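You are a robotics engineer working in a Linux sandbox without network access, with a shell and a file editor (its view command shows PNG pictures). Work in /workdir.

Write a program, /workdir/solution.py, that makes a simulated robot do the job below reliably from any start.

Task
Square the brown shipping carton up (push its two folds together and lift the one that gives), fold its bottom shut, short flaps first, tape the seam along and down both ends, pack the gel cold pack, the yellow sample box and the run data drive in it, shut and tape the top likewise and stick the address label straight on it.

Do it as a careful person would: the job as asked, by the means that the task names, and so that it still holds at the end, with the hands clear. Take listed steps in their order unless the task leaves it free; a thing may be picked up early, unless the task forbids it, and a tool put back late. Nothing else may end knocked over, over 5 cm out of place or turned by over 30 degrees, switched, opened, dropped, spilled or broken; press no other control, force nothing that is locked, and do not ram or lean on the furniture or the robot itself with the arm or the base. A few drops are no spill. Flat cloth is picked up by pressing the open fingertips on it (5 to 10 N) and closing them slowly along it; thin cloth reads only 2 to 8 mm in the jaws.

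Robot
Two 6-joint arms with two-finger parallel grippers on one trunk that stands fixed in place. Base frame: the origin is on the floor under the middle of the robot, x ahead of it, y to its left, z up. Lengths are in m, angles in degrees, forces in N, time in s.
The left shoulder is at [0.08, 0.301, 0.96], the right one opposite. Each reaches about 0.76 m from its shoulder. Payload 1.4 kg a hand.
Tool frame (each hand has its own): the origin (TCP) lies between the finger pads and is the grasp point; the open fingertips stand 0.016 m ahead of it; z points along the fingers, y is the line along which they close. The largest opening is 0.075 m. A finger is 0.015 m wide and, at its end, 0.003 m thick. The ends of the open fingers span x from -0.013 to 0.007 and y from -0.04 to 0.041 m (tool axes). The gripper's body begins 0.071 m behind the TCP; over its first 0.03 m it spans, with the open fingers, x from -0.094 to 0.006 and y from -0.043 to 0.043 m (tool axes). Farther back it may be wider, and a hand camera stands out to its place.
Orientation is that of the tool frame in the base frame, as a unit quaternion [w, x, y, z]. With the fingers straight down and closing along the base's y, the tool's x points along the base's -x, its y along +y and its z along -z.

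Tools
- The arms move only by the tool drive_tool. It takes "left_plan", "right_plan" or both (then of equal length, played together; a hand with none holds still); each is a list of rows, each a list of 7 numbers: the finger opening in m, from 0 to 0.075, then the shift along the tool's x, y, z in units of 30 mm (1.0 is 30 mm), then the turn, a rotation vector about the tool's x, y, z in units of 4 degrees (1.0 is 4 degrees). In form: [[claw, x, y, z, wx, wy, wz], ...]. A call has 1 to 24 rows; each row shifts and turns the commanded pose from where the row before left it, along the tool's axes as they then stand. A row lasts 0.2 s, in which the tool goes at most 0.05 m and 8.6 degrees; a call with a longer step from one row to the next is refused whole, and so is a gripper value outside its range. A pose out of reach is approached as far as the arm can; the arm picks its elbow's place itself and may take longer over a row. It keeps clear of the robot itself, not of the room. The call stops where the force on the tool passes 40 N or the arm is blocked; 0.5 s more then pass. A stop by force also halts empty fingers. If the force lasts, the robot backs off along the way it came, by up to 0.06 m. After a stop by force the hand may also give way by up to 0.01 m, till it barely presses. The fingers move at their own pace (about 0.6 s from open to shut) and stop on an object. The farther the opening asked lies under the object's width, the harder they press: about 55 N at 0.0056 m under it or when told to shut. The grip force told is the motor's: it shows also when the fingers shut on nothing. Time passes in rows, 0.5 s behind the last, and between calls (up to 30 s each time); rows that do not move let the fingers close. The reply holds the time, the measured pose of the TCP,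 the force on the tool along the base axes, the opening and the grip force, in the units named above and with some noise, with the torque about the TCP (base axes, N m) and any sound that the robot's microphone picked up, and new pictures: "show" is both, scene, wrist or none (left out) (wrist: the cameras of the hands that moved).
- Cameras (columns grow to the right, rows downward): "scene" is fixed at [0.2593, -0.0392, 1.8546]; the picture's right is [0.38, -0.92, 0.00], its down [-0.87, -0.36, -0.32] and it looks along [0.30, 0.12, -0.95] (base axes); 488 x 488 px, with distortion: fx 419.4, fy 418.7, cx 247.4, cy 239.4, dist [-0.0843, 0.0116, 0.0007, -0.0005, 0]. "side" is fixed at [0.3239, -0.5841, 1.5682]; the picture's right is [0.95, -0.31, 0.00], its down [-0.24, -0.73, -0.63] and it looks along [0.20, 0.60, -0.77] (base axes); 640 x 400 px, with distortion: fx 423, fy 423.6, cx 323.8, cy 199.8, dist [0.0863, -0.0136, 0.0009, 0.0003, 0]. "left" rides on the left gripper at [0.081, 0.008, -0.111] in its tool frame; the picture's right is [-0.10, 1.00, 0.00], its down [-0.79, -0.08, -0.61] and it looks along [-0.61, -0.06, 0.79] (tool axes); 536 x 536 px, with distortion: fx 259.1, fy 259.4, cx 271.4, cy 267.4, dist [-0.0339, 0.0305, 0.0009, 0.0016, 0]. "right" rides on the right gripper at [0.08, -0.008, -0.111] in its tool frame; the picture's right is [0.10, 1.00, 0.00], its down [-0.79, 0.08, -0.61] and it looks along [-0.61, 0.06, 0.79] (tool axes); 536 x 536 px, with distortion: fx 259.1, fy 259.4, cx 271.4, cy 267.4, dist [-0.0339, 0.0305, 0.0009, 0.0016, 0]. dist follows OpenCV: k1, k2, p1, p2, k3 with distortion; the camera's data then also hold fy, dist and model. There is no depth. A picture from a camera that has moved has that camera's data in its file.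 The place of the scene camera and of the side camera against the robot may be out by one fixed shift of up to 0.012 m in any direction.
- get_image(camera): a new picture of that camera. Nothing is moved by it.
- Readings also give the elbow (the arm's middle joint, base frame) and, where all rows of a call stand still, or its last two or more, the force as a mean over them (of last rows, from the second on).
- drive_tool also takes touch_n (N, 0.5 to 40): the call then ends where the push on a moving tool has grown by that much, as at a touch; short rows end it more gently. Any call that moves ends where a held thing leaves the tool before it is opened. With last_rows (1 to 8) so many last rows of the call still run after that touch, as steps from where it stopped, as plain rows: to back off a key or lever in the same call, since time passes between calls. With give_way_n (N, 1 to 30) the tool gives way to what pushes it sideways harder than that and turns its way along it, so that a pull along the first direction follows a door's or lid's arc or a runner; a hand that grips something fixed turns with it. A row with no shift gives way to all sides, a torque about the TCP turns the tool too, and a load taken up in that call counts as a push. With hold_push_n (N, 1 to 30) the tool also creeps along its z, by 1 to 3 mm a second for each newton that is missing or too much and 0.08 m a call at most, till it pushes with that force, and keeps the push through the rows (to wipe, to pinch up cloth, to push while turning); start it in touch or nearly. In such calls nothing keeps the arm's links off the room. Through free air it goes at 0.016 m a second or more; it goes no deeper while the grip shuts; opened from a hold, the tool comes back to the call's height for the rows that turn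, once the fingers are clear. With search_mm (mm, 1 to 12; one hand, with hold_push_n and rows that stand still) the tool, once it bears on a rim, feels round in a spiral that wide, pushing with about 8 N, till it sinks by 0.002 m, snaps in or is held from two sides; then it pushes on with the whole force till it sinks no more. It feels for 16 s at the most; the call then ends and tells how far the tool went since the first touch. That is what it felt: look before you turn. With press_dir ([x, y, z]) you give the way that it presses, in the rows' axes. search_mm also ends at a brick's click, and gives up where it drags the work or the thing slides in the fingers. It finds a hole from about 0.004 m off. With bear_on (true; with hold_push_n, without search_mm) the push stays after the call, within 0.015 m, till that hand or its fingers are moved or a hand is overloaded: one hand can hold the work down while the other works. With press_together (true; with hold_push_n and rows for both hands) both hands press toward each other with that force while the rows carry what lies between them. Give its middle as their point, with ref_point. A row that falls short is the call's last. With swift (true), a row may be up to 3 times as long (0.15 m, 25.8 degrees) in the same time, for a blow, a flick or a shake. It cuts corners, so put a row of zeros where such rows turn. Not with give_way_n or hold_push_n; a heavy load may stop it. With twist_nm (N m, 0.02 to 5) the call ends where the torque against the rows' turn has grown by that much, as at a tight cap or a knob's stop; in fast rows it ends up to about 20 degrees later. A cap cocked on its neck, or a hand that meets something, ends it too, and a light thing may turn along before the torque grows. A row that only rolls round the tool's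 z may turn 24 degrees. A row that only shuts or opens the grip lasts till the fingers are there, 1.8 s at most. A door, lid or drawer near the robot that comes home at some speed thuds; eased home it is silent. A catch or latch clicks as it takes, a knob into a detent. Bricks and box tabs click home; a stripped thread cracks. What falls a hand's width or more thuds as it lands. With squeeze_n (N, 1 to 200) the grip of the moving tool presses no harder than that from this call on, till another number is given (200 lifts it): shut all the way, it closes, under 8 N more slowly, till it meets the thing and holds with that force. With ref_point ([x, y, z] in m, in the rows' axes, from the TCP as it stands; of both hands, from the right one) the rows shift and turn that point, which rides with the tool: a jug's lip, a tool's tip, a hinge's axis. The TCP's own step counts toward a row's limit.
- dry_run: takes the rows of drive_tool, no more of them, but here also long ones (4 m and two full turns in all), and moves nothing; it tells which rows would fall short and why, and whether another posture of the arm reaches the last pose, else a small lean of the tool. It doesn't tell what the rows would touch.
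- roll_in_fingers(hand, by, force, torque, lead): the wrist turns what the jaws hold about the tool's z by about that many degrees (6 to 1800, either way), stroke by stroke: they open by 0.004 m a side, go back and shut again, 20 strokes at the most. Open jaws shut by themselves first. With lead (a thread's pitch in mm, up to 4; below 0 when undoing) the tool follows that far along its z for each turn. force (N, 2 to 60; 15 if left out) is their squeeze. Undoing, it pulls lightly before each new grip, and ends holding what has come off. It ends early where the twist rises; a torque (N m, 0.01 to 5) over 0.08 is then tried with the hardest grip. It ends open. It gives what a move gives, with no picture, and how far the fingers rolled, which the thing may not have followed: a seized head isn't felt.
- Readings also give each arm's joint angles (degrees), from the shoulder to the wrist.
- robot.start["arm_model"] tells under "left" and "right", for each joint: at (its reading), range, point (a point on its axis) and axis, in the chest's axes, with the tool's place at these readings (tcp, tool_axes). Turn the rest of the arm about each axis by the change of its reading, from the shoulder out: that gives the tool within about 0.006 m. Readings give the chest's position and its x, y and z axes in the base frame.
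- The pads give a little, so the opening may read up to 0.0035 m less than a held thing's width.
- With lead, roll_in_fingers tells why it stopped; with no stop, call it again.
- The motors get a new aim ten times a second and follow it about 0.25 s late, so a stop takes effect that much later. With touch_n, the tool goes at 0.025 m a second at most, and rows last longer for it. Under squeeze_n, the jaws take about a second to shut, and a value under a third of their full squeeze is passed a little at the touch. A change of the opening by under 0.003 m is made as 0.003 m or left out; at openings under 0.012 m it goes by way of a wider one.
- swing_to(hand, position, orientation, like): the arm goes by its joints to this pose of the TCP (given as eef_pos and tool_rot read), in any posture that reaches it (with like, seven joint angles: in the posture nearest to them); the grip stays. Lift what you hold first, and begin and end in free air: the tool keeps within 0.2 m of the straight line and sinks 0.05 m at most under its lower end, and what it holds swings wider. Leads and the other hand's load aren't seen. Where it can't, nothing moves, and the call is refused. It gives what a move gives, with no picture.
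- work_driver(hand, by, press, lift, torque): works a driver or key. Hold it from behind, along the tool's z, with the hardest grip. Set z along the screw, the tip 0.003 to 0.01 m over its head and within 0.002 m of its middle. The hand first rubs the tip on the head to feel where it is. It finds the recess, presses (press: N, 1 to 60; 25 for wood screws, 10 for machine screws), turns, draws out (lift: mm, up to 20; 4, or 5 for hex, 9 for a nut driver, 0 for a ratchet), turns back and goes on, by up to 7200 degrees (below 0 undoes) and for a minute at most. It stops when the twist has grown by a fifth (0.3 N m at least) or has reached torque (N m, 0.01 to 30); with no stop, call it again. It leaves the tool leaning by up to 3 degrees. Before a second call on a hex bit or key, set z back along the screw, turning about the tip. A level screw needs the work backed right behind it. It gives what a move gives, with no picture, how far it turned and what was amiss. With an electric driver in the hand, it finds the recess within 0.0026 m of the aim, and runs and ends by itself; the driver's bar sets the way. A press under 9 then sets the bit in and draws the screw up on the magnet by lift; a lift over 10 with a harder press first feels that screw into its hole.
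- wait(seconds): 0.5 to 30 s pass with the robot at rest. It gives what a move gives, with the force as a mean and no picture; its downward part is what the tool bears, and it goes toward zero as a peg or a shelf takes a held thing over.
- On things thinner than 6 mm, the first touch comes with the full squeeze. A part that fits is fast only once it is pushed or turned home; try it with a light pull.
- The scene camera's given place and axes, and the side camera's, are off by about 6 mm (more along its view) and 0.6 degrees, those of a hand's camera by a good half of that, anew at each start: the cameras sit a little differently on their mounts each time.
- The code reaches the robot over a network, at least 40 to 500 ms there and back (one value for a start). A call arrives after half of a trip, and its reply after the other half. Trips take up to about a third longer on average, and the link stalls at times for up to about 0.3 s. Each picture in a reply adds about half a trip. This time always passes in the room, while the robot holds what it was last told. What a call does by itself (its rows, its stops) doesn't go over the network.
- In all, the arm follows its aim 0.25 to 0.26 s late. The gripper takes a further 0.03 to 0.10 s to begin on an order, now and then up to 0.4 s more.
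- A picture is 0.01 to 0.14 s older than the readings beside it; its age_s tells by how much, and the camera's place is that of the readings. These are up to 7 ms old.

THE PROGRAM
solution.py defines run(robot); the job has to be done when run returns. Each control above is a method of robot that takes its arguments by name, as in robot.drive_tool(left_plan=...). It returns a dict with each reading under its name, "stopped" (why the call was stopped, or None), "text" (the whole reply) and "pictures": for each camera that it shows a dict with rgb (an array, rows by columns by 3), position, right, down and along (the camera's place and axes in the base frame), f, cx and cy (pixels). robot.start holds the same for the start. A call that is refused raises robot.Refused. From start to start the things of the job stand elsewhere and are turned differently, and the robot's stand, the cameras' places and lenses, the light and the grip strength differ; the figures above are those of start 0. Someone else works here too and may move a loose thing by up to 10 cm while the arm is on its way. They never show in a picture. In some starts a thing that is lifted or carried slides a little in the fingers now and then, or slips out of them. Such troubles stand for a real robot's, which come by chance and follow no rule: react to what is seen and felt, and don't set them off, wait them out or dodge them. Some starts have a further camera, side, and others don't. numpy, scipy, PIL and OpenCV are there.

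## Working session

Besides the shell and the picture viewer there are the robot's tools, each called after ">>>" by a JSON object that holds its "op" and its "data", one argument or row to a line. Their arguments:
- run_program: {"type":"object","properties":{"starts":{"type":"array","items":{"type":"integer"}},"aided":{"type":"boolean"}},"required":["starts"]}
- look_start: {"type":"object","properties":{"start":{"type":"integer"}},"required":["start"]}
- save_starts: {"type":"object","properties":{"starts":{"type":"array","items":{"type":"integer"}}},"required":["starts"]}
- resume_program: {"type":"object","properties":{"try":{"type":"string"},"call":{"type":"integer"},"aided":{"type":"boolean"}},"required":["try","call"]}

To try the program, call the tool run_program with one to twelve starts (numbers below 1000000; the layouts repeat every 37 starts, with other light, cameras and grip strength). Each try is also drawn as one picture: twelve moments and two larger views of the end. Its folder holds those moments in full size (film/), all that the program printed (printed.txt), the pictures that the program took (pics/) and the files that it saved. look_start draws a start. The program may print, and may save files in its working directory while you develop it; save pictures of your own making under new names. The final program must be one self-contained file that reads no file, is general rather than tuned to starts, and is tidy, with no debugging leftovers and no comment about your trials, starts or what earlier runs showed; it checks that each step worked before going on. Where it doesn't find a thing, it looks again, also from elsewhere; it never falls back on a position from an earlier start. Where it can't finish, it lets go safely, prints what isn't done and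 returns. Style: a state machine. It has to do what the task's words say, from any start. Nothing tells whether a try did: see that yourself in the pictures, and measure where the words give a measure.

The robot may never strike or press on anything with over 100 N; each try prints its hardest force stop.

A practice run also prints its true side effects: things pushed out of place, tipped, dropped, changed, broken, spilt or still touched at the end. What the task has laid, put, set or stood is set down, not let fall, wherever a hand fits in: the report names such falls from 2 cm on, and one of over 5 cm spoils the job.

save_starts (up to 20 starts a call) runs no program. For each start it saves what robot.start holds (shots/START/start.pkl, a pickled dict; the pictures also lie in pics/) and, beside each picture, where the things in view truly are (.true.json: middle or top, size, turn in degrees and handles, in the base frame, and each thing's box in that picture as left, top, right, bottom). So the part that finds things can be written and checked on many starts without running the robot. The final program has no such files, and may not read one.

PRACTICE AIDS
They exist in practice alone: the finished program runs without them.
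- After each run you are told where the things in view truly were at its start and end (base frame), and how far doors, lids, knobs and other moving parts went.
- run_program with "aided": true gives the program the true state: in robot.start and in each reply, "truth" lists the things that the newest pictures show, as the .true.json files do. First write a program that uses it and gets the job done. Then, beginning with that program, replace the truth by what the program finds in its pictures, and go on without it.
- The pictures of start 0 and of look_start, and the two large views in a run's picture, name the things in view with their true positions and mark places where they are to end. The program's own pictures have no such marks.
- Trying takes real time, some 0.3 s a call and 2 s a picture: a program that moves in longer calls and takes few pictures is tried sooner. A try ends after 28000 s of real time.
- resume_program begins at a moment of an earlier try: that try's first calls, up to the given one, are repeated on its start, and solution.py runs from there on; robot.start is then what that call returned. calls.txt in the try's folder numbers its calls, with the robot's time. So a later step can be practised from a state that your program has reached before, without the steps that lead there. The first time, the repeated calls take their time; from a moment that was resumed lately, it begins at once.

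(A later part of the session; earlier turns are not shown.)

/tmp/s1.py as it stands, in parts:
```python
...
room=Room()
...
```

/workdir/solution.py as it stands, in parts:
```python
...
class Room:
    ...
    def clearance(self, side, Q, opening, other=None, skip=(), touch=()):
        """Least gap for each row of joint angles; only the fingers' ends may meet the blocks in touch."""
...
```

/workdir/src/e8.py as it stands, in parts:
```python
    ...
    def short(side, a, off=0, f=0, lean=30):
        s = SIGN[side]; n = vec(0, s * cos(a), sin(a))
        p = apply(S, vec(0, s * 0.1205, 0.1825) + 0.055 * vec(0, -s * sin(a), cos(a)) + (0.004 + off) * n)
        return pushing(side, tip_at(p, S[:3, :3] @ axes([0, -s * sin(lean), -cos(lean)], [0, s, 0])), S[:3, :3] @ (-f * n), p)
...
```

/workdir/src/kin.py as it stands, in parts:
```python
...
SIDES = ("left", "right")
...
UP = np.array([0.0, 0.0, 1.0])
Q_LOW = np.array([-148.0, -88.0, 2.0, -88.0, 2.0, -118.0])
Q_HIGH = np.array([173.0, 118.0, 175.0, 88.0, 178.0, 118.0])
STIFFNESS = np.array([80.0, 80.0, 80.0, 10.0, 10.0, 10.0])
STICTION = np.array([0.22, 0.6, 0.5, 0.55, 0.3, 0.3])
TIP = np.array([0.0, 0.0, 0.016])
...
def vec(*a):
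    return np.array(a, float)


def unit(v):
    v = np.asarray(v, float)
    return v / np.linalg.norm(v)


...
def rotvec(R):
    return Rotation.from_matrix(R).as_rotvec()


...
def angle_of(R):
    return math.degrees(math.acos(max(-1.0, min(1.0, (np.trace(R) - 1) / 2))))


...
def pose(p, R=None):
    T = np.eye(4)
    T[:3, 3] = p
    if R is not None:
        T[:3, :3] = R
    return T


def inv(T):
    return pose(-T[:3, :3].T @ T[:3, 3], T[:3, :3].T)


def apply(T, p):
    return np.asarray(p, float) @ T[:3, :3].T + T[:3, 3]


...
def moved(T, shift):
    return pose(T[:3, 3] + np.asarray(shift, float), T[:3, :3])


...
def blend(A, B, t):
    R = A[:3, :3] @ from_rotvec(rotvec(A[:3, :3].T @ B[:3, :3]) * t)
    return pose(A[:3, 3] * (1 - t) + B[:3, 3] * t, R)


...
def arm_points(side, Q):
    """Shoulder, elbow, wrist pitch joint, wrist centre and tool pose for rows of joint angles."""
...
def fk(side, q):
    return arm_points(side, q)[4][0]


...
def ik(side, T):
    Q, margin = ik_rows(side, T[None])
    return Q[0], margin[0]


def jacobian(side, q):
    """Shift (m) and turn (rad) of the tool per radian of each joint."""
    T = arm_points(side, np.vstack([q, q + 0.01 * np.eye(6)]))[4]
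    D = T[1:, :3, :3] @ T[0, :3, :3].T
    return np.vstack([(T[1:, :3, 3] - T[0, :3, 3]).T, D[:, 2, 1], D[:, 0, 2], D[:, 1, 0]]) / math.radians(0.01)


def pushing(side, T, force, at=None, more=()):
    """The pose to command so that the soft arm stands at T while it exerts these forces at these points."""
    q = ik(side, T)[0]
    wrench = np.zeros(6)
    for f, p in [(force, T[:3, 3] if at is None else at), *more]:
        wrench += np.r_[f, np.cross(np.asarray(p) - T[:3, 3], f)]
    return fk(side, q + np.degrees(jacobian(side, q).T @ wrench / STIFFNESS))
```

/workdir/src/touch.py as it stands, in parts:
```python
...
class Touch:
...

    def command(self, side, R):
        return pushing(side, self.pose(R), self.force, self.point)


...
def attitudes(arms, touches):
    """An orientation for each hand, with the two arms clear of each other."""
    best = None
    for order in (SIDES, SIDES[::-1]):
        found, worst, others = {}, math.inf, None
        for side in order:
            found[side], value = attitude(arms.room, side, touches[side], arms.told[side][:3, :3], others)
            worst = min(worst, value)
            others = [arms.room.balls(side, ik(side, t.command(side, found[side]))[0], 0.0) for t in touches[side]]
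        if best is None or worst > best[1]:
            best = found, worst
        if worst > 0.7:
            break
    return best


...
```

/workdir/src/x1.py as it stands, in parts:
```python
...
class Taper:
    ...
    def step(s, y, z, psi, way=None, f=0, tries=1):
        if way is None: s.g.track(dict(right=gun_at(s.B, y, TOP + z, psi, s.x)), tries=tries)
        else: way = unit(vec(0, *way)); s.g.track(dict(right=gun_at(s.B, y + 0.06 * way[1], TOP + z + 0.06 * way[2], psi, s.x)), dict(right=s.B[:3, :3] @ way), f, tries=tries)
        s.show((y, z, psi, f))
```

```bash
cd /workdir && cat src/x1.py; for f in e7 e9 e11 e13 e14 e17 e5; do echo "#### $f"; cat src/$f.py; done
```

```text
GUN_BALLS = np.array([(-0.045, 0, 0, 0.022), (0, 0, 0, 0.02), (0.05, 0, 0, 0.025), (0.19, -0.008, 0, 0.034), (0.228, -0.028, 0.011, 0.019), (0.228, -0.028, -0.011, 0.019)]
                     + [(0.127 + 0.025 * cos(a), 0.026 + 0.025 * sin(a), 0, 0.035) for a in range(0, 360, 72)])
NATURAL = pose((0.012, 0, -0.008), axes([0, 0, -1], [-1, 0, 0]))
REVERSED = pose((0.03, 0, -0.008), axes([0, 0, -1], [1, 0, 0]))
ROLLER = vec(0.235, -0.033, 0)
def holding(g, grasp):
    g.room.load['right'] = np.zeros((0, 4)) if grasp is None else np.column_stack([apply(inv(grasp), GUN_BALLS[:, :3]), GUN_BALLS[:, 3]])
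    g.tip['right'] = apply(inv(grasp), ROLLER) if grasp is REVERSED else TIP
    g.weight['right'] = (0, TIP) if grasp is None else (4.3, apply(inv(grasp), (0.11, 0.005, 0)))
def take_gun(g, grasp):
    G = g.gun(); g.furnish(); g.claw['right'] = 0.06
    g.go(dict(right=moved(G @ grasp, (0, 0, 0.07)))); g.track(dict(right=moved(G @ grasp, (0, 0, 0.04)))); g.track(dict(right=G @ grasp), tries=2)
    g.grip('right', 0); g.stat('shut', ['right']); g.room.drop('gun')
    holding(g, grasp)
    g.line(dict(right=moved(g.told['right'], (0, 0, 0.12))), step=0.015)
def put_gun(g, grasp, G):
    g.go(dict(right=moved(G @ grasp, (0, 0, 0.1)))); g.track(dict(right=moved(G @ grasp, (0, 0, 0.03)))); g.track(dict(right=moved(G @ grasp, (0, 0, -0.003))), dict(right=-UP), 2, tries=2)
    g.line(dict(right=g.at('right'))); g.grip('right', 0.06); holding(g, None); g.line(dict(right=moved(g.told['right'], (0, 0, 0.09))))
def gun_at(B, y, z, psi, x=0.0):
    """tool pose with the roller's middle at (x, y, z) of the box frame"""
    G = pose((x, y, z), rx(-psi) @ axes([-1, 0, 0], [0, 0, -1])) @ pose(-ROLLER)
    return B @ G @ REVERSED
TOP = 0.0525
def hold_pose(B, y, z, pitch=30): return Touch(apply(B, (0, y, TOP + z)), UP).pose(B[:3, :3] @ aim(-90, pitch))
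class Taper:
    def __init__(s, g, B): s.g, s.B = g, B; holding(g, REVERSED); s.x = 0.008
    def show(s, tag):
        g, B = s.g, s.B; R = B[:3, :3]; g.pic('scene'); t = g.T['blue tape gun']; G = g.at('right') @ inv(REVERSED)
        log(tag, '#%d' % g.n, 'at', apply(inv(B), apply(G, ROLLER)) - vec(0, 0, TOP), 'F', (R.T @ g.spring('right')[0]).round(), 'h', (R.T @ (np.array(t['handles'][0]) - G[:3, 3]) * 1000).round(), 'box', apply(inv(B), g.T['inside']['top']))
    def step(s, y, z, psi, way=None, f=0, tries=1):
        if way is None: s.g.track(dict(right=gun_at(s.B, y, TOP + z, psi, s.x)), tries=tries)
        else: way = unit(vec(0, *way)); s.g.track(dict(right=gun_at(s.B, y + 0.06 * way[1], TOP + z + 0.06 * way[2], psi, s.x)), dict(right=s.B[:3, :3] @ way), f, tries=tries)
        s.show((y, z, psi, f))
#### e7

def run(robot):
    g = Rig(robot); g.furnish(); F = g.lying(); B0 = F @ pose((0, 0, 0.089)); g.room.put('box', B0, (0.27, 0.25, 0.18))
    T = g.at('left'); g.line(dict(left=[moved(T, (0, 0, 0.02)), moved(T, (-0.05, 0, 0.05))]))
    def hand(side, x, z, gap=0, f=0, fz=0, pitch=25):
        s = SIGN[side]; p = apply(F, [x, s * (0.128 + gap), z])
        return pushing(side, tip_at(p, F[:3, :3] @ rx(-s * 45) @ ry(180 - pitch)), F[:3, :3] @ vec(0, -s * f, fz), p)
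    x0 = -0.03
    g.go(both(lambda k: hand(k, x0, 0.089, 0.03)))
    g.line(both(lambda k: [hand(k, x0, 0.089), hand(k, x0, 0.089, 0, 5)]), step=0.01); g.stat('held'); g.pic('side'); g.box()
    for z in (0.11, 0.13, 0.15, 0.17, 0.19, 0.21):
        g.line(both(lambda k: hand(k, x0, z, 0, 5, 0.5)), step=0.01); g.stat('z'); g.pic('side'); g.box()
    g.mark('hang')
#### e9

def run(robot):
    g = Rig(robot); g.furnish()
    S = g.standing(); g.room.put('box', S @ pose((0, 0, 0.135)), (0.18, 0.25, 0.27))
    def tip(side, inward, h, lean, fin=0, fdown=0):
        s = SIGN[side]; p = apply(S, vec(0, s * (0.1205 - inward), 0.1825 + h))
        return pushing(side, tip_at(p, S[:3, :3] @ axes([0.3 * sin(lean), -s * sin(lean), -cos(lean)], [0, s, -1])), S[:3, :3] @ vec(0, -s * fin, -fdown), p)
    for k in SIDES:
        o = other_side(k); S = g.standing(); g.room.put('box', S @ pose((0, 0, 0.135)), (0.18, 0.25, 0.27))
        g.go({k: tip(k, -0.035, 0.065, 60), o: tip(o, -0.035, -0.012, 60)})
        g.line({k: tip(k, -0.006, 0.065, 60), o: tip(o, -0.006, -0.012, 60)})
        for inw, h, lean, fi, fd in ((0.02, 0.062, 58, 4, 0), (0.045, 0.048, 50, 4, 2), (0.058, 0.025, 42, 2, 4), (0.06, 0.004, 35, 0, 4), (0.053, -0.022, 25, -1, 4), (0.04, -0.042, 15, -2, 4), (0.03, -0.052, 12, -3, 4)):
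            g.line({k: tip(k, inw, h, lean, fi, fd), o: tip(o, -0.006, -0.012, 60, max(fi, 0))}, step=0.012); g.stat('in'); g.pic('side'); g.box(h)
        g.hold(2)
        g.line({k: [tip(k, 0.05, 0, 25), tip(k, 0.03, 0.06, 40)], o: tip(o, -0.035, -0.012, 60)}, step=0.015); g.pic('side'); g.box('free')
        g.line({k: tip(k, -0.04, 0.1, 50)})
    g.hold(5); g.pic('side', 'scene'); g.box('later')
    g.mark('short')
#### e11

def run(robot):
    g = Rig(robot); g.furnish(); B = g.B(); K = dict(left=1, right=3)
    bl = lambda a: carton_blocks(B, [0, a, 0, a])
    P = lambda k, a, f=0, r=0.05: on_flap(B, K[k], a, r, 0, f, bl(a))
    R = g.att(both(lambda k: [P(k, 60).off(0.03), P(k, 60), P(k, 90), P(k, 125)])); g.room.swap('carton', bl(60))
    g.go(both(lambda k: P(k, 60).off(0.03).command(k, R[k])))
    for top, f, t in ((115, 4, 2), (135, 6, 2), (150, 8, 2), (150, 8, 10), (150, 8, 30)):
        g.line(both(lambda k: [P(k, a, f).command(k, R[k]) for a in np.linspace(70, top, 5)]), step=0.012); g.hold(t); g.stat('in'); g.pic('scene'); g.box((top, t))
        g.line(both(lambda k: [P(k, a).off(0.01).command(k, R[k]) for a in (100, 80, 60)]), step=0.02); g.pic('scene'); g.box('free')
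    g.hold(10); g.pic('scene'); g.box('later')
    g.mark('over')
#### e13

def fold(g, B, K, rest, end, legs=FLAP):
    def bl(a):
        fl = [rest] * 4
        for k in SIDES: fl[K[k]] = a
        return carton_blocks(B, fl, legs)
    P = lambda k, a: on_flap(B, K[k], a, np.interp(a, [0, 30, 90, 130], [0.07, 0.064, 0.06, 0.05]), 0, 0, bl(a))
    R = g.att(both(lambda k: [P(k, 0).off(0.03), P(k, 0), P(k, 45), P(k, 90)]))
    g.room.swap('carton', bl(0)); g.claw = both(lambda k: 0.0)
    g.go(both(lambda k: P(k, 0).off(0.03).pose(R[k])))
    g.track(both(lambda k: P(k, 0).off(0.008).pose(R[k])), tries=2)
    for a in range(10, end + 1, 10):
        for i in range(3):
            e = g.track(both(lambda k: P(k, a).pose(R[k])), both(lambda k: -P(k, a).normal), 16)
            g.pic('scene'); log(a, *[x for k in SIDES for x in (B[:3, :3].T @ e[k], (B[:3, :3].T @ g.force(k)).round())]); g.box()
            if max(np.linalg.norm(v) for v in e.values()) < 0.012: break
    g.pic('side')
    g.line(both(lambda k: [P(k, a).off(0.005).command(k, R[k]) for a in (70, 50)] + [P(k, 50).off(0.04).command(k, R[k])]), step=0.02); g.pic('scene'); g.box('free')

def run(robot):
    g = Rig(robot); g.furnish()
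    fold(g, g.B(), dict(left=0, right=2), 92, 90); g.pic('side'); g.mark('long')
#### e14

def run(robot):
    g = Rig(robot); g.furnish(); B = g.B(); g.room.swap('carton', carton_blocks(B, [50, 92, 50, 92]))
    log(g.gun()[:3, 3], heading(g.gun()[:3, 0]))
    g.go(dict(left=hold_pose(B, 0.09, 0.1)))
    take_gun(g, NATURAL); P = pose((0.5, -0.17, 0.774), rz(-68)); put_gun(g, NATURAL, P); g.pic('side', 'scene'); log(g.gun()[:3, 3], heading(g.gun()[:3, 0]))
    if np.linalg.norm(g.gun()[:3, 3] - P[:3, 3]) > 0.05: g.gun = lambda: P
    take_gun(g, REVERSED)
    g.claw['left'] = 0.07; g.line(dict(left=hold_pose(B, 0.09, 0.09)))
    for z in (0.07, 0.05, 0.035, 0.02, 0.005, -0.01, -0.01):
        e = g.track(dict(left=hold_pose(B, 0.09, z)), dict(left=-UP), 22); g.pic('side'); log(z, e['left'], g.force('left')); g.box()
    g.room.swap('carton', carton_blocks(B, [90] * 4))
    g.go(dict(right=gun_at(B, -0.17, TOP - 0.05, -35))); g.pic('side', 'scene', 'left'); g.stat()
    for y, z in ((-0.136, 0), (-0.136, 0.05), (-0.12, 0.065), (0, 0.065), (0.12, 0.065), (0.136, 0.05), (0.136, -0.01)):
        log(y, z, [int(ik('right', gun_at(B, y, z, p))[1]) for p in range(-75, 121, 15)])
    g.mark('gun')
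#### e17

def run(robot):
    g = Rig(robot); g.furnish(); B = g.B(); t = Taper(g, B); g.room.swap('carton', carton_blocks(B, [90] * 4))
    D = (0, -1); W = (1, 0); t.x = 0.01
    for a in ((-0.165, -0.06, -33, None, 0, 2), (-0.14, -0.06, -33, W, 4), (-0.14, -0.06, -33, W, 5), (-0.14, -0.035, -33, W, 5), (-0.14, -0.015, -33, W, 5), (-0.143, 0.0, -33, W, 1), (-0.14, 0.012, -33), (-0.122, 0.012, -33), (-0.122, 0.012, -33, D, 5), (-0.115, 0.012, -33, D, 5), (-0.09, 0.012, -33, D, 5), (-0.08, 0.012, 10, D, 5)): t.step(*a)
    g.pic('side'); y = -0.08
    for gap in (0.022, 0.036):
        t.step(y, 0.012, 10, D, -2); y += gap; t.step(y, 0.02, 10); t.step(y, 0.012, 10, D, 5); t.step(y, 0.012, 10, D, 5); y += 0.02; t.step(y, 0.012, 10, D, 5)
        if gap < 0.03: g.line(dict(left=hold_pose(B, 0.11, 0.06))); g.go(dict(left=pose((0.4, 0.55, 1.0), aim(0, 50))))
    for i in range(4): t.x -= 0.009; y += 0.021; t.step(y, 0.012, 10, D, 5)
    t.step(y, 0.012, 10, D, -2)
    for z in (0.03, 0.05, 0.07, 0.09, 0.11): t.step(y, z, 10)
    g.pic('side')
#### e5

def run(robot):
    g = Rig(robot); opening(g)
    if g.ang() < 20: return
    F = lying(g)
    def pin(F, x, y, z, f=(0, 0, 0)):
        p = apply(F, [x, y, z]); return pushing('left', tipat(p, F[:3, :3] @ axes([1, 0, -0.9], [0, 1, 0])), F[:3, :3] @ vec(*f), p)
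    g.go(left=pin(F, -0.19, 0.05, 0.2)); g.line(left=[pin(F, -0.16, 0.0, 0.04), pin(F, -0.115, 0.0, 0.02), pin(F, -0.115, 0.0, 0.005, (0, 0, -10))], step=0.015)
    g.pic('side'); g.box('pinned')
    F = lying(g)
    def W(a, off=0, f=0):
        c, s = math.cos(math.radians(a)), math.sin(math.radians(a)); n = vec(0, s, c)
        p = apply(F, vec(-0.01, -0.118, 0.004) + 0.14 * vec(0, -c, s) - (0.006 + off) * n)
        return pushing('right', tipat(p, F[:3, :3] @ rx(np.interp(a, [40, 90, 150], [55, 50, 25])) @ ry(172)), F[:3, :3] @ (f * n), p)
    for top in (90, 120, 140, 150, 160):
        a0 = g.ang()
        g.line(right=W(a0, 0.03))
        g.line(right=[W(a, 0, 2) for a in np.linspace(a0, top, 6)], step=0.012); held = g.ang(); f = g.r['right_wrist_force']
        g.line(right=[W(a, 0.02) for a in np.linspace(top, a0, 6)], step=0.015); g.pic('side'); log('#%d' % g.n, 'held', held, f, 'free', g.ang())
    robot.wait(seconds=10); g.n += 1; g.pic('side'); g.box(); robot.wait(seconds=0.5); log(g.n + 1); pickle.dump(g.cmd, open('cmd.pkl', 'wb'))
```

```bash
cd /workdir && cat lib.py tab.py b.sh r.sh l.sh m.sh crop.py mock.py ortho.py; ls runs | tail -50; ls shots/0 shots/0/pics
```

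```text
import os
for f in ('kin','cam','room','rig','touch','x1'): exec(open('/workdir/src/%s.py'%f).read())
import pickle,glob,json
np.set_printoptions(precision=3,suppress=True,linewidth=200)
def pk(run,i): return pickle.load(open(glob.glob(f'/workdir/runs/{run}_*/p{int(i):03d}_*.pkl')[0],'rb'))
from tab import truth
def start(s): return pickle.load(open(f'/workdir/shots/{s}/start.pkl','rb'))
def grid_img(ims,cols,name='a'):
    h=max(i.shape[0] for i in ims); w=max(i.shape[1] for i in ims)
    ims=[cv2.copyMakeBorder(np.ascontiguousarray(i),0,h-i.shape[0]+1,0,w-i.shape[1]+1,0) for i in ims]
    while len(ims)%cols: ims.append(ims[0]*0)
    cv2.imwrite(f'/workdir/v/{name}.png',np.vstack([np.hstack(ims[i:i+cols]) for i in range(0,len(ims),cols)])[...,::-1])
def tag(im,t): im=np.ascontiguousarray(im); cv2.putText(im,str(t),(3,14),0,.5,(255,255,0),1); return im
import json,glob,pickle,numpy as np
def truth(s):
    T={}
    for f in glob.glob(f'shots/{s}/pics/*.true.json'):
        for t in json.load(open(f))['things']: T.setdefault(t['name'],t)
    return T
if __name__=='__main__':
  for s in range(37):
    T=truth(s); st=pickle.load(open(f'shots/{s}/start.pkl','rb'))
    def f(n):
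        t=T.get(n)
        if not t: return '-'
        return '(%.2f %.2f %.3f %4d)'%(*t['centre'],t['yaw'])
    c=T.get('brown shipping carton',{'size':0})
    print(s,'C',f('brown shipping carton'),c['size'],T.get('brown shipping carton inside',{}).get('size'),'G',f('blue tape gun'),'L',f('address label'),'gel',f('gel cold pack'),'y',f('yellow sample box'),'d',f('run data drive'),'side' in st['pictures'],np.round(st['pictures']['scene']['position'],2))
  print(set(n for s in range(37) for n in truth(s)))
  for n in ['gel cold pack','yellow sample box','run data drive','blue tape gun','address label']:
    print(n,set(tuple(truth(s)[n]['size']) for s in range(37) if n in truth(s)))
#!/bin/sh
cd /workdir; cat src/kin.py src/room.py src/rig.py src/touch.py src/x0.py "$@" > solution.py; python3 -m py_compile solution.py
#!/bin/bash
# r.sh RUN mark files... : build with the commanded poses of that mark
cd /workdir; m=$(cat runs/$1_*/mark_$2.json); shift 2; (cat src/kin.py src/room.py src/rig.py src/touch.py src/x0.py; echo "SAVED = $m"; cat "$@") > solution.py; python3 -m py_compile solution.py; echo "$m" | grep -o "'n': [0-9]*"
#!/bin/bash
cd /workdir; d=$(ls -d runs/${1}* | tail -1); echo $d; sed 's/ w 0.075//g; s/\.0,/,/g; s/\.0\]/]/g; s/, / /g; s/-0 /0 /g; s/None/-/g; s/ 0\./ ./g; s/\[0\./[./g' $d/log.txt | cut -c1-250
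#!/bin/bash
# m.sh run cols scale ids...   (ids: numbers of my own pictures, or a camera name for all of it)
cd /workdir; d=$(ls -d runs/$1_*); c=$2; s=$3; shift 3; f=""
for i in "$@"; do if [[ $i =~ ^[0-9]+$ ]]; then f="$f $(ls $d/p$(printf %03d $i)_*.png)"; else f="$f $(ls $d/p[0-9]*_$i.png)"; fi; done
python3 mont.py v/a.png $c $s $f
import sys,glob,pickle,numpy as np,cv2
# crop.py RUN cols half scale ids... : crops round the carton
run,cols,half,sc=sys.argv[1],int(sys.argv[2]),int(sys.argv[3]),float(sys.argv[4]); out=[]
exec(open('/workdir/src/kin.py').read()); exec(open('/workdir/src/cam.py').read())
for i in sys.argv[5:]:
    f=glob.glob(f'/workdir/runs/{run}_*/p{int(i):03d}_*.png')[0]; d=pickle.load(open(f[:-3]+'pkl','rb')); im=cv2.imread(f)
    p=np.array(d['T']['inside']['top']); p[2]=0.9; v=p-d['position']; z=v@d['along']
    u=int(d['cx']+d['f']*(v@d['right'])/z); w=int(d['cy']+d['f']*(v@d['down'])/z)
    im=cv2.copyMakeBorder(im,half,half,half,half,0)[w:w+2*half,u:u+2*half]; im=cv2.resize(im,None,fx=sc,fy=sc,interpolation=cv2.INTER_CUBIC)
    cv2.putText(im,str(i),(3,14),0,.5,(0,255,255)); out.append(im)
while len(out)%cols: out.append(out[0]*0)
cv2.imwrite('/workdir/v/a.png',np.vstack([np.hstack(out[i:i+cols]) for i in range(0,len(out),cols)]))
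"""perfect-tracking stand-in: only to check reach and syntax before a real try"""
import sys,os,pickle,glob,json,importlib.util,numpy as np
from tab import truth
from scipy.spatial.transform import Rotation as Ro
arg=sys.argv[1]
if arg.isdigit():
    st=pickle.load(open(f'shots/{arg}/start.pkl','rb')); st['truth']=list(truth(int(arg)).values())
else:
    d=pickle.load(open(arg,'rb')); st=dict(d['r']); st['truth']=list(d['T'].values()); st['pictures']=pickle.load(open('shots/0/start.pkl','rb'))['pictures']
src=open('solution.py').read()
os.makedirs('/tmp/mk',exist_ok=True); os.chdir('/tmp/mk')
S={'__name__':'s'}; exec(compile(src,'solution.py','exec'),S)
if 'SAVED' in S:
    st['truth']=list(S['SAVED']['T'].values())
    for k in ('left','right'):
        T=np.array(S['SAVED'][k][0]); x,y,z,w=Ro.from_matrix(T[:3,:3]).as_quat(); st[k+'_eef_pos']=list(T[:3,3]); st[k+'_tool_rot']=[w,x,y,z]; st[k+'_joint angles']=list(np.insert(S['ik'](k,T)[0],2,0)); st[k+'_grip_width']=S['SAVED'][k][1]
class R:
    class Refused(Exception): pass
    start=st
    def __init__(s): s.T={k:S['read_pose'](st,k) for k in ('left','right')}; s.t=0; s.w={'left':.075,'right':.075}
    def rep(s):
        r=dict(st); r.pop('truth',0); r['text']='time'; r['time']=round(s.t,1); r['stopped']=None; r['pictures']={}
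        for k,T in s.T.items():
            x,y,z,w=Ro.from_matrix(T[:3,:3]).as_quat(); r[k+'_eef_pos']=list(T[:3,3]); r[k+'_tool_rot']=[w,x,y,z]
            r[k+'_joint angles']=list(np.insert(S['ik'](k,T)[0],2,0)); r[k+'_grip_width']=s.w[k]
        return r
    def drive_tool(s,**kw):
        for k in s.T:
            for row in kw.get(k+'_plan',[]):
                assert np.linalg.norm(row[1:4])*.03<=.05 and (np.linalg.norm(row[4:])*4<=8.6), row
                s.T[k]=s.T[k]@S['pose'](np.array(row[1:4])*.03,Ro.from_rotvec(np.radians(np.array(row[4:])*4)).as_matrix()); s.w[k]=row[0]
        s.t+=.7+.2*len(kw.get('left_plan') or kw.get('right_plan'))
        return s.rep()
    def get_image(s,camera): r=s.rep(); r['pictures']={camera:st['pictures'][camera]}; return r
    def swing_to(s,**k): return s.rep()
    def wait(s,seconds): return s.rep()
rr=R()
try: S['run'](rr)
except Exception:
    import traceback; print(traceback.format_exc()[-600:])
print('sim time',round(rr.t))
L=open('log.txt').read().split('\n')
print('\n'.join(l for l in L if '!!' in l or len(sys.argv)>2) or 'ok')
exec(open('src/kin.py').read()+open('src/cam.py').read())
import pickle,sys
from mont import *
def ortho(pic,z=0.74,res=0.003,x=(0.15,0.95),y=(-0.65,0.75)):
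    X,Y=np.meshgrid(np.arange(x[1],x[0],-res),np.arange(y[1],y[0],-res),indexing='ij')
    im,seen=Camera(pic).sample(np.stack([X,Y,np.full_like(X,z)],-1))
    im=im*seen[...,None].astype('uint8')
    for v in np.arange(0.2,x[1],0.1): cv2.line(im,(0,int((x[1]-v)/res)),(8,int((x[1]-v)/res)),(255,0,0))
    for v in np.arange(0.2,x[1],0.1):
        for w in np.arange(-0.6,y[1],0.1): cv2.circle(im,(int((y[1]-w)/res),int((x[1]-v)/res)),2 if abs(w)<1e-6 else 1,(255,0,0) if abs(v-0.5)>1e-6 else (0,255,0),-1)
    return Image.fromarray(im)
if __name__=='__main__':
    S=[int(a) for a in sys.argv[1:]]
    ims=[]
    for s in S:
        p=pickle.load(open(f'shots/{s}/start.pkl','rb'))['pictures']
        c=min(('scene','side'),key=lambda c:p[c]['along'][2])
        ims.append(ortho(p[c],res=0.0035))
    mont(ims,'v/a.png',4,1,[str(s) for s in S])
003_start0
004_start32
005_start30
006_start3
007_start32
008_start3
009_start22
010_start22
011_start22
012_start22
013_start22
014_start22
015_start22
016_start3
017_start3
018_start3
019_start3
020_start3
021_start3
022_start3
023_start3
024_start3
025_start3
026_start3
027_start3
028_start3
029_start3
030_start9
031_start3
032_start3
033_start3
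034_start3
035_start3
036_start3
037_start3
038_start104
038_start3
038_start46
039_start3
shots/0:
pics
start.pkl

shots/0/pics:
000_left.json
000_left.png
000_left.true.json
000_right.json
000_right.png
000_right.true.json
000_scene.json
000_scene.png
000_scene.true.json
000_side.json
000_side.png
000_side.true.json
```

View /workdir/start0/pics/000_scene.png

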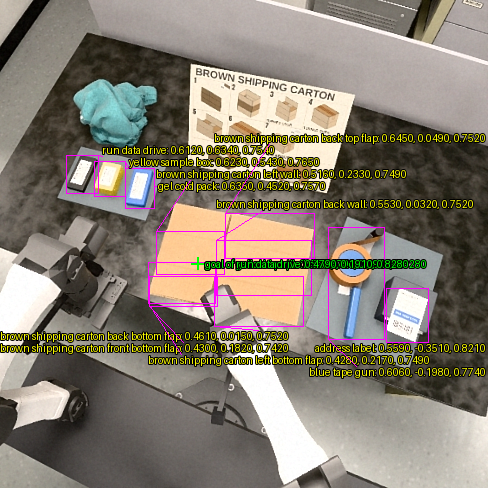

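```bash
cd /workdir && mkdir -p old && cp src/rig.py old/rig_v1.py && cp src/x0.py old/x0_v1.py && cp src/x1.py old/x1_v1.py && mv src/e[0-9]*.py old/ && cat > src/rig.py <<'EOF'


class GiveUp(Exception):
    """The job can't be carried on."""


def read_pose(reply, side):
    w, x, y, z = reply[side + "_tool_rot"]
    return pose(reply[side + "_eef_pos"], Rotation.from_quat([x, y, z, w]).as_matrix())


def other_side(side):
    return SIDES[side == "left"]


def both(make):
    return {side: make(side) for side in SIDES}


def paces(A, B, step, turn):
    """In how many steps of at most this length and turn one pose is reached from the other."""
    D = inv(A) @ B
    return max(1, math.ceil(max(np.linalg.norm(D[:3, 3]) / step, angle_of(D[:3, :3]) / turn) - 1e-6))


class Arms:
    """Moves both arms through poses in the base frame, allowing for their softness and friction."""

    def __init__(self, robot, room):
        self.robot, self.room, self.reply = robot, room, robot.start
        self.told, self.sent = both(self.at), both(self.at)
        self.claw = both(lambda side: 0.075)
        self.tip = both(lambda side: TIP)
        self.weight = both(lambda side: (0.0, TIP))
        self.lead = both(lambda side: np.zeros(6))
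        self.trim = both(lambda side: np.zeros(6))
        self.unsure = set()
        self.heard = []

    def at(self, side):
        return read_pose(self.reply, side)

    def force(self, side):
        return np.array(self.reply[side + "_wrist_force"], float)

    def width(self, side):
        return self.reply[side + "_grip_width"]

    def joints(self, side):
        return ik(side, self.at(side))[0]

    def balls(self, side):
        return self.room.balls(side, self.joints(side), self.width(side))

    def point(self, side, T=None):
        """Where the working point of a hand is: the fingers' ends or the tip of what it holds."""
        return apply(self.at(side) if T is None else T, self.tip[side])

    def carry(self, side, balls=(), weight=0.0, middle=TIP, tip=TIP):
        """Note what a hand holds, in its tool frame."""
        self.room.load[side] = np.reshape(balls, (-1, 4))
        self.weight[side], self.tip[side] = (weight, middle), tip

    def call(self, name, **arguments):
        reply = getattr(self.robot, name)(**arguments)
        self.heard += [line for line in reply["text"].split("\n") if "heard" in line]
        if name != "get_image":
            self.reply = reply
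        return reply

    def past_friction(self, side, T):
        """A command, led on by the dead band of each joint in the way that the joint turns."""
        q, margin = ik(side, T)
        band = STICTION * (1 + 0.12 * self.weight[side][0])
        self.lead[side] = np.clip(self.lead[side] + 2 * (q - ik(side, self.told[side])[0]), -band, band)
        self.told[side] = T
        return fk(side, np.clip(q + self.lead[side], Q_LOW + vec(0, 0, 24, 0, 0, 0), Q_HIGH))

    def row(self, side, T):
        step, self.sent[side] = inv(self.sent[side]) @ T, T
        return [float(v) for v in (self.claw[side], *(step[:3, 3] / 0.03), *(np.degrees(rotvec(step[:3, :3])) / 4))]

    def play(self, paths, **options):
        """One row for each commanded pose. False if the arms were stopped or fell short."""
        rows = {side: [] for side in paths}
        for i in range(max(len(path) for path in paths.values())):
            legs = {side: (self.sent[side], self.past_friction(side, path[min(i, len(path) - 1)]))
                    for side, path in paths.items()}
            count = max(paces(a, b, 0.0495, 8.5) for a, b in legs.values())
            for side, (a, b) in legs.items():
                rows[side] += [self.row(side, blend(a, b, (k + 1) / count)) for k in range(count)]
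        for first in range(0, max(map(len, rows.values())), 24):
            reply = self.call("drive_tool", **{side + "_plan": rows[side][first:first + 24] for side in rows}, **options)
            if reply["stopped"] or "out of reach" in reply["text"]:
                for side in paths:
                    self.told[side] = self.sent[side] = self.at(side)
                    self.unsure.add(side)
                return False
        return True

    def command(self, side, T, force=(0, 0, 0)):
        """What to tell the soft arm so that it stands at T with its load, the working point pushing with a force."""
        weight, middle = self.weight[side]
        q = ik(side, T)[0]
        loads = [(np.asarray(force, float), self.point(side, T)), (weight * UP, apply(T, middle))]
        wrench = sum(np.r_[f, np.cross(p - T[:3, 3], f)] for f, p in loads)
        return fk(side, q + self.trim[side] + np.degrees(jacobian(side, q).T @ wrench / STIFFNESS))

    def move(self, targets, step=0.02, turn=6.0, **options):
        """Straight through a pose or a list of poses for each hand, keeping pace; a pose may come with a force."""
        stages = {side: [self.command(side, *(t if isinstance(t, tuple) else (t,))) for t in (T if isinstance(T, list) else [T])]
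                  for side, T in targets.items()}
        paths = {side: [self.told[side]] for side in stages}
        for i in range(max(len(poses) for poses in stages.values())):
            legs = {side: (paths[side][-1], poses[min(i, len(poses) - 1)]) for side, poses in stages.items()}
            count = max(paces(a, b, step, turn) for a, b in legs.values())
            for side, (a, b) in legs.items():
                paths[side] += [blend(a, b, (k + 1) / count) for k in range(count)]
        return self.play({side: path[1:] for side, path in paths.items()}, **options)

    def left_over(self, targets):
        return {side: self.point(side, T) - self.point(side) for side, T in targets.items()}

    def settle(self, targets, within=0.003, tries=2):
        """In free air, bring the hands to these poses as the readings have them."""
        self.move(targets)
        for _ in range(tries):
            astray = {side: targets[side] for side, v in self.left_over(targets).items() if np.linalg.norm(v) > within}
            if not astray:
                break
            for side, T in astray.items():
                self.trim[side] += 0.8 * np.clip(ik(side, T)[0] - self.joints(side), -3, 3)
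            self.move(astray)

    def spring(self, side):
        """The force with which the working point bears on things, judged by the arm's lag, and its give per newton."""
        now = self.at(side)
        free = self.point(side, self.command(side, now))
        give = np.column_stack([self.point(side, self.command(side, now, f)) - free for f in np.eye(3)])
        lag = self.point(side, self.told[side]) - free
        return np.linalg.solve(give + 0.0002 * np.eye(3), lag), give

    def push(self, targets, ways, least, most, step=0.012):
        """Toward a pose for each hand, its push along a way kept between two forces. Gives the way left to go."""
        stages = {}
        for side, T in targets.items():
            (force, give), way = self.spring(side), unit(ways[side])
            push, soft = np.clip(force @ way, least, most), way @ give @ way
            ahead = self.left_over(targets)[side] @ way
            stages[side] = moved(T, way * (np.clip(ahead, (least - push) * soft, (most - push) * soft) - ahead)), push * way
        self.move(stages, step)
        return {side: v @ unit(ways[side]) for side, v in self.left_over(targets).items()}

    def hold(self, seconds):
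        self.call("wait", seconds=max(0.5, seconds))

    def grip(self, side, opening, **options):
        self.claw[side] = opening
        return self.play({side: [self.told[side]]}, **options)

    def anchor(self, side):
        """After a stop the commanded pose is known only roughly: set it afresh, in free air."""
        q = np.clip(ik(side, self.sent[side])[0], Q_LOW + 1, Q_HIGH - 1)
        T = fk(side, q)
        x, y, z, w = Rotation.from_matrix(T[:3, :3]).as_quat()
        try:
            self.call("swing_to", hand=side, position=T[:3, 3].tolist(), orientation=[w, x, y, z],
                      like=np.insert(q, 2, 0).tolist())
        except self.robot.Refused:
            return
        self.sent[side] = T
        self.unsure.discard(side)

    def route(self, side, goal, speed):
        start = np.clip(self.joints(side), Q_LOW, Q_HIGH)
        opening = max(self.claw[side], self.width(side))
        nodes = self.room.route(side, start, ik(side, goal)[0], opening, self.balls(other_side(side)))
        if nodes is None:
            return None
        Q = np.vstack([np.linspace(a, b, int(np.abs(b - a).max() / 0.5) + 2) for a, b in zip(nodes, nodes[1:])])
        T = arm_points(side, Q)[4]
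        turns = np.degrees(np.linalg.norm(rotvec(T[1:, :3, :3] @ T[:-1, :3, :3].transpose(0, 2, 1)), axis=1))
        effort = np.maximum.reduce([np.linalg.norm(np.diff(T[:, :3, 3], axis=0), axis=1) / 0.042, turns / 7.2,
                                    np.abs(np.diff(Q, axis=0)).max(1) / 10])
        gone = np.r_[0, np.cumsum(effort / speed + 1e-9)]
        marks = np.linspace(0, gone[-1], math.ceil(gone[-1]) + 1)[1:]
        return np.column_stack([np.interp(marks, gone, Q[:, j]) for j in range(6)])

    def go(self, targets, speed=1.0):
        """Through free air to a pose for each hand, round whatever is in the way."""
        targets = dict(targets)
        while targets:
            routes = {side: self.route(side, T, speed) for side, T in targets.items()}
            routes = {side: Q for side, Q in routes.items() if Q is not None}
            if not routes:
                raise GiveUp("there is no free way for the %s arm" % " or ".join(targets))
            if len(routes) == 2:
                count = max(len(Q) for Q in routes.values())
                left, right = (routes[side][np.minimum(np.arange(count), len(routes[side]) - 1)] for side in SIDES)
                moving = self.room.balls("right", right, self.claw["right"])
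                if self.room.clearance("left", left, self.claw["left"], moving, skip=("",)).min() < 0.03:
                    del routes["right"]
            for side in routes:
                self.trim[side] = np.zeros(6)
            if not self.play({side: [self.command(side, T) for T in arm_points(side, Q)[4]] for side, Q in routes.items()}):
                return False
            for side in routes:
                del targets[side]
                if side in self.unsure:
                    self.anchor(side)
        return True
EOF
python3 - <<'EOF'
import re
s=open('/workdir/src/kin.py').read()
s=s[:s.index('\n\ndef pushing')]
open('/workdir/src/kin.py','w').write(s)
s=open('/workdir/src/touch.py').read()
s=s.replace('''    def command(self, side, R):
        return pushing(side, self.pose(R), self.force, self.point)
''','''    def pressed(self, R):
        return self.pose(R), self.force
''').replace("t.command(side, found[side])","t.pose(found[side])")
open('/workdir/src/touch.py','w').write(s)
EOF
sed -n '/^def opening/,/^def run/p' runs/017_start3/solution.py; cat /tmp/s1.py; cat runs/036_start3/mark_cut.json | python3 -c "
import sys
d=eval(sys.stdin.read())
for k,t in d['T'].items(): print(k,{a:b for a,b in t.items() if a not in('name','box')})
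print(d['left'],d['right'])"
```

```text
def opening(g, drag=0.04):
    g.claw['left'] = 0.0; g.claw['right'] = 0.0
    g.go(left=pose((0.3, 0.4, 0.95), tool(0, 10)), right=pose((0.3, -0.2, 0.95), tool(0, 10))); g.pic('scene', 'side')
    F = g.flat()
    def H(side, y, z, t=0, f=0, fz=0):
        s = SIGN[side]; p = apply(F, [0, y, z])
        return pushing(side, tipat(p, F[:3, :3] @ rx(-s * t) @ ry(180 - 8)), F[:3, :3] @ vec(0, -s * f, -fz), p)
    def st(tag):
        o = [tag, g.ang(), 'backz', g.T['back wall']['centre'][2]]
        for k in SIDES:
            T = inv(F) @ g.at(k); o += [k[0], (apply(T, [0, 0, 0.016]) * 1000).round(), np.round(g.r[k + '_wrist_force'])]
        log(*o)
    L = lambda *a, **k: H('left', *a, **k); Rr = lambda *a, **k: H('right', *a, **k)
    g.go(left=L(0.0, 0.10), right=Rr(-0.28, 0.15))
    g.line(left=[L(0.0, 0.03), L(0.0, 0.011, fz=12), L(drag, 0.011, fz=12, f=-6), L(drag, 0.06)], step=0.012); g.pic('side'); F = g.flat()
    tl, tr = 10, -5
    g.line(left=L(0.135, 0.04, tl), right=Rr(-0.305, 0.04, tr))
    g.line(left=L(0.135, 0, tl, fz=3), right=Rr(-0.305, 0, tr, fz=3), step=0.006)
    for f, z in ((9, 0), (18, 0.003), (25, 0.006), (25, 0.014), (22, 0.024), (18, 0.04), (13, 0.06), (9, 0.09), (5, 0.12)):
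        a = math.asin((z + 0.006) / 0.17)
        g.line(left=L(0.123, 0, tl, f * 0.9, 6), right=Rr(-0.123 - 0.17 * math.cos(a), z, tr + z * 200, f, 2 if z == 0 else -0.5), step=0.01, turn=2); st((f, z))
    for group in ((55, 70, 85, 100), (110, 122)):
        Ls, Rs = [], []
        for a in group:
            d = np.interp(a, [48, 110], [0, 0.16]); c, s = math.cos(math.radians(a)), math.sin(math.radians(a))
            Ls.append(L(0.125 - d, 0.001, max(tl, a - 62), 3, 1)); Rs.append(Rr(-0.121 - 0.16 * c - d, 0.16 * s, tr + a * 0.4, 2))
        g.line(left=Ls, right=Rs, step=0.01, turn=4); st(a)
    g.line(right=[Rr(-0.13 - 0.15 * math.cos(math.radians(a)) - d, 0.15 * math.sin(math.radians(a)), 44) for a in (105, 90, 70, 55)] + [Rr(-0.42, 0.2, 30)], step=0.012)
    g.line(left=[L(0.0, 0.02, 55), L(0.05, 0.2, 20)]); g.pic('side'); g.box('open')

def run(robot):
exec(open('/workdir/lib.py').read())
import sys,time
room=Room()
room.load['right']=np.column_stack([apply(inv(REVERSED),GUN_BALLS[:,:3]),GUN_BALLS[:,3]])
room.put('table', pose((0.7, 0, 0.69)), (1.0, 2, 0.1))
def right(B,psi):
    T=np.array([gun_at(B,y,TOP+z,psi) for y,z in ((0.1,0.012),(0.14,0.012),(0.136,-0.06),(0.15,-0.06))])
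    Q,m=ik_rows('right',T)
    sh=room.balls('left',vec(-30,0,90,0,90,0),0)
    return Q,min(m.min()/15,room.clearance('right',Q,0.022,(sh[0][:,-1:],sh[1][-1:]),skip=('carton',)).min()/0.02)
A=ATTITUDES[(ATTITUDES[:,2,2]<-0.4)][::2]
def left(B,Q):
    c,r=room.balls('right',Q[[0,1,3]],0.022); other=(c.reshape(1,-1,3),np.tile(r,3))
    best=(-9,)
    for p in ((0.065,-0.1),(0.065,-0.03),(0.065,0.04),(0.065,0.1),(0.0,-0.1),(-0.06,-0.1)):
        T=touching(A,apply(B,(*p,TOP)),UP); v=rate(room,'left',[T],0,None,[other]); i=v.argmax()
        best=max(best,(v[i],p,tuple(A[i][:,2].round(1))))
    return best
for zc,name in ((0.8755,'inverted'),(0.7935,'upright')):
  print(name)
  for yaw in (10,20,30,40,50,60,70):
    row=[]
    for x in (0.38,0.45,0.52):
      for y in (-0.12,-0.05,0.02,0.09):
        B=pose((x,y,zc),rz(yaw)); room.swap('carton',[(B,2*HALF)]); out=[]
        for p in (55,70,85,100):
            Q,v=right(B,p)
            out.append((min(v,left(B,Q)[0]) if v>0 else v,p))
        row.append('%4.1f/%d'%max(out) if max(out)[0]>-1 else '   -   ')
      row.append('|')
    print('%3d'%yaw,*row,flush=True)
brown shipping carton {'centre': [0.438, 0.027, 0.876], 'size': [0.24, 0.101, 0.004], 'yaw': -44.0, 'tilt': 90, 'foot_top_z': [0.826, 0.927]}
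gel cold pack {'centre': [0.426, 0.609, 0.757], 'size': [0.115, 0.056, 0.024], 'yaw': -134.0, 'tilt': 0, 'foot_top_z': [0.745, 0.769]}
inside {'top': [0.499, 0.089, 0.921], 'size': [0.228, 0.158], 'yaw': -44.0}
yellow sample box {'centre': [0.485, 0.538, 0.765], 'size': [0.085, 0.056, 0.04], 'yaw': -137.0, 'tilt': 0, 'foot_top_z': [0.745, 0.785]}
run data drive {'centre': [0.544, 0.467, 0.754], 'size': [0.11, 0.054, 0.018], 'yaw': -141.0, 'tilt': 0, 'foot_top_z': [0.745, 0.763]}
address label {'centre': [0.391, -0.358, 0.821], 'size': [0.076, 0.114, 0.0], 'yaw': -88.0, 'tilt': 0, 'foot_top_z': [0.82, 0.821]}
back bottom flap {'centre': [0.534, 0.116, 0.927], 'handles': [[0.538, 0.064, 0.927]], 'moves': 'turns', 'axis': [0.71, -0.7, 0.0], 'pivot': [0.564, 0.147, 0.927], 'now': 90.3, 'shut_open': [90.0, 0.0]}
right bottom flap {'centre': [0.559, 0.033, 0.922], 'handles': [[0.515, 0.039, 0.922]], 'moves': 'turns', 'axis': [-0.73, -0.69, 0.0], 'pivot': [0.588, 0.002, 0.923], 'now': 91.0, 'shut_open': [90.0, 0.0]}
front bottom flap {'centre': [0.469, 0.058, 0.927], 'handles': [[0.465, 0.11, 0.927]], 'moves': 'turns', 'axis': [-0.71, 0.7, 0.0], 'pivot': [0.438, 0.027, 0.927], 'now': 90.4, 'shut_open': [90.0, 0.0]}
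back wall {'centre': [0.564, 0.147, 0.876], 'moves': 'turns', 'axis': [0.0, 0.0, 1.0], 'pivot': [0.649, 0.061, 0.876], 'now': 92.2, 'shut_open': [90.0, 0.0]}
left bottom flap {'centre': [0.444, 0.141, 0.916], 'handles': [[0.487, 0.135, 0.909]], 'moves': 'turns', 'axis': [0.73, 0.69, 0.0], 'pivot': [0.414, 0.172, 0.923], 'now': 100.2, 'shut_open': [90.0, 0.0]}
blue tape gun {'centre': [0.455, 0.125, 1.19], 'size': [0.307, 0.125, 0.058], 'yaw': 113.0, 'tilt': 91, 'foot_top_z': [1.034, 1.347], 'handles': [[0.445, 0.133, 1.285]]}
left wall {'centre': [0.414, 0.172, 0.876], 'moves': 'turns', 'axis': [0.0, 0.0, 1.0], 'pivot': [0.477, 0.229, 0.876], 'now': 87.8, 'shut_open': [90.0, 0.0]}
back top flap {'centre': [0.564, 0.146, 0.783], 'handles': [[0.563, 0.146, 0.748]], 'moves': 'turns', 'axis': [-0.71, 0.7, 0.0], 'pivot': [0.564, 0.147, 0.826], 'now': 1.1, 'shut_open': [90.0, 0.0]}
outgoing goods board {'centre': [0.485, 0.538, 0.742], 'size': [0.18, 0.28, 0.005], 'yaw': -140.0, 'tilt': 0, 'foot_top_z': [0.74, 0.745]}
front top flap {'centre': [0.439, 0.028, 0.783], 'handles': [[0.44, 0.028, 0.748]], 'moves': 'turns', 'axis': [0.71, -0.7, 0.0], 'pivot': [0.438, 0.027, 0.826], 'now': 1.3, 'shut_open': [90.0, 0.0]}
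label feeder {'centre': [0.417, -0.357, 0.782], 'size': [0.12, 0.118, 0.075], 'yaw': -88.0, 'tilt': 0, 'foot_top_z': [0.745, 0.82]}
packing tool board {'centre': [0.443, -0.281, 0.742], 'size': [0.29, 0.34, 0.005], 'yaw': -88.0, 'tilt': 0, 'foot_top_z': [0.74, 0.745]}
left top flap {'centre': [0.414, 0.172, 0.787], 'handles': [[0.414, 0.172, 0.752]], 'moves': 'turns', 'axis': [-0.73, -0.69, 0.0], 'pivot': [0.414, 0.172, 0.83], 'now': 0.0, 'shut_open': [90.0, 0.0]}
right wall {'centre': [0.588, 0.002, 0.876], 'moves': 'turns', 'axis': [0.0, 0.0, 1.0], 'pivot': [0.525, -0.055, 0.876], 'now': 87.8, 'shut_open': [90.0, 0.0]}
right top flap {'centre': [0.588, 0.002, 0.787], 'handles': [[0.588, 0.002, 0.752]], 'moves': 'turns', 'axis': [0.73, 0.69, 0.0], 'pivot': [0.588, 0.002, 0.83], 'now': -0.0, 'shut_open': [90.0, 0.0]}
carton leaflet {'centre': [0.781, 0.226, 0.873], 'size': [0.42, 0.193, 0.265], 'yaw': -84.0, 'tilt': 0, 'foot_top_z': [0.74, 1.005]}
teal lab t-shirt {'centre': [0.753, 0.607, 0.784], 'corners': [[0.9, 0.54, 0.747], [0.855, 0.69, 0.742], [0.678, 0.671, 0.801], [0.681, 0.518, 0.743]], 'top_z': 0.884, 'own_corners': [[0.76, 0.513, 0.743], [0.735, 0.617, 0.742], [0.881, 0.525, 0.752], [0.693, 0.539, 0.741]], 'lies_open': 0.12, 'neck': [0.786, 0.716, 0.744]}
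([[-0.642788, 0.0, 0.766044, 0.4], [-0.0, 1.0, -0.0, 0.55], [-0.766044, -0.0, -0.642788, 1.0], [0.0, 0.0, 0.0, 1.0]], 0) ([[0.026208, -0.699844, 0.713815, 0.479096], [0.035327, 0.714263, 0.698986, 0.136008], [-0.999032, 0.006898, 0.043443, 1.267714], [0.0, 0.0, 0.0, 1.0]], 0)
```

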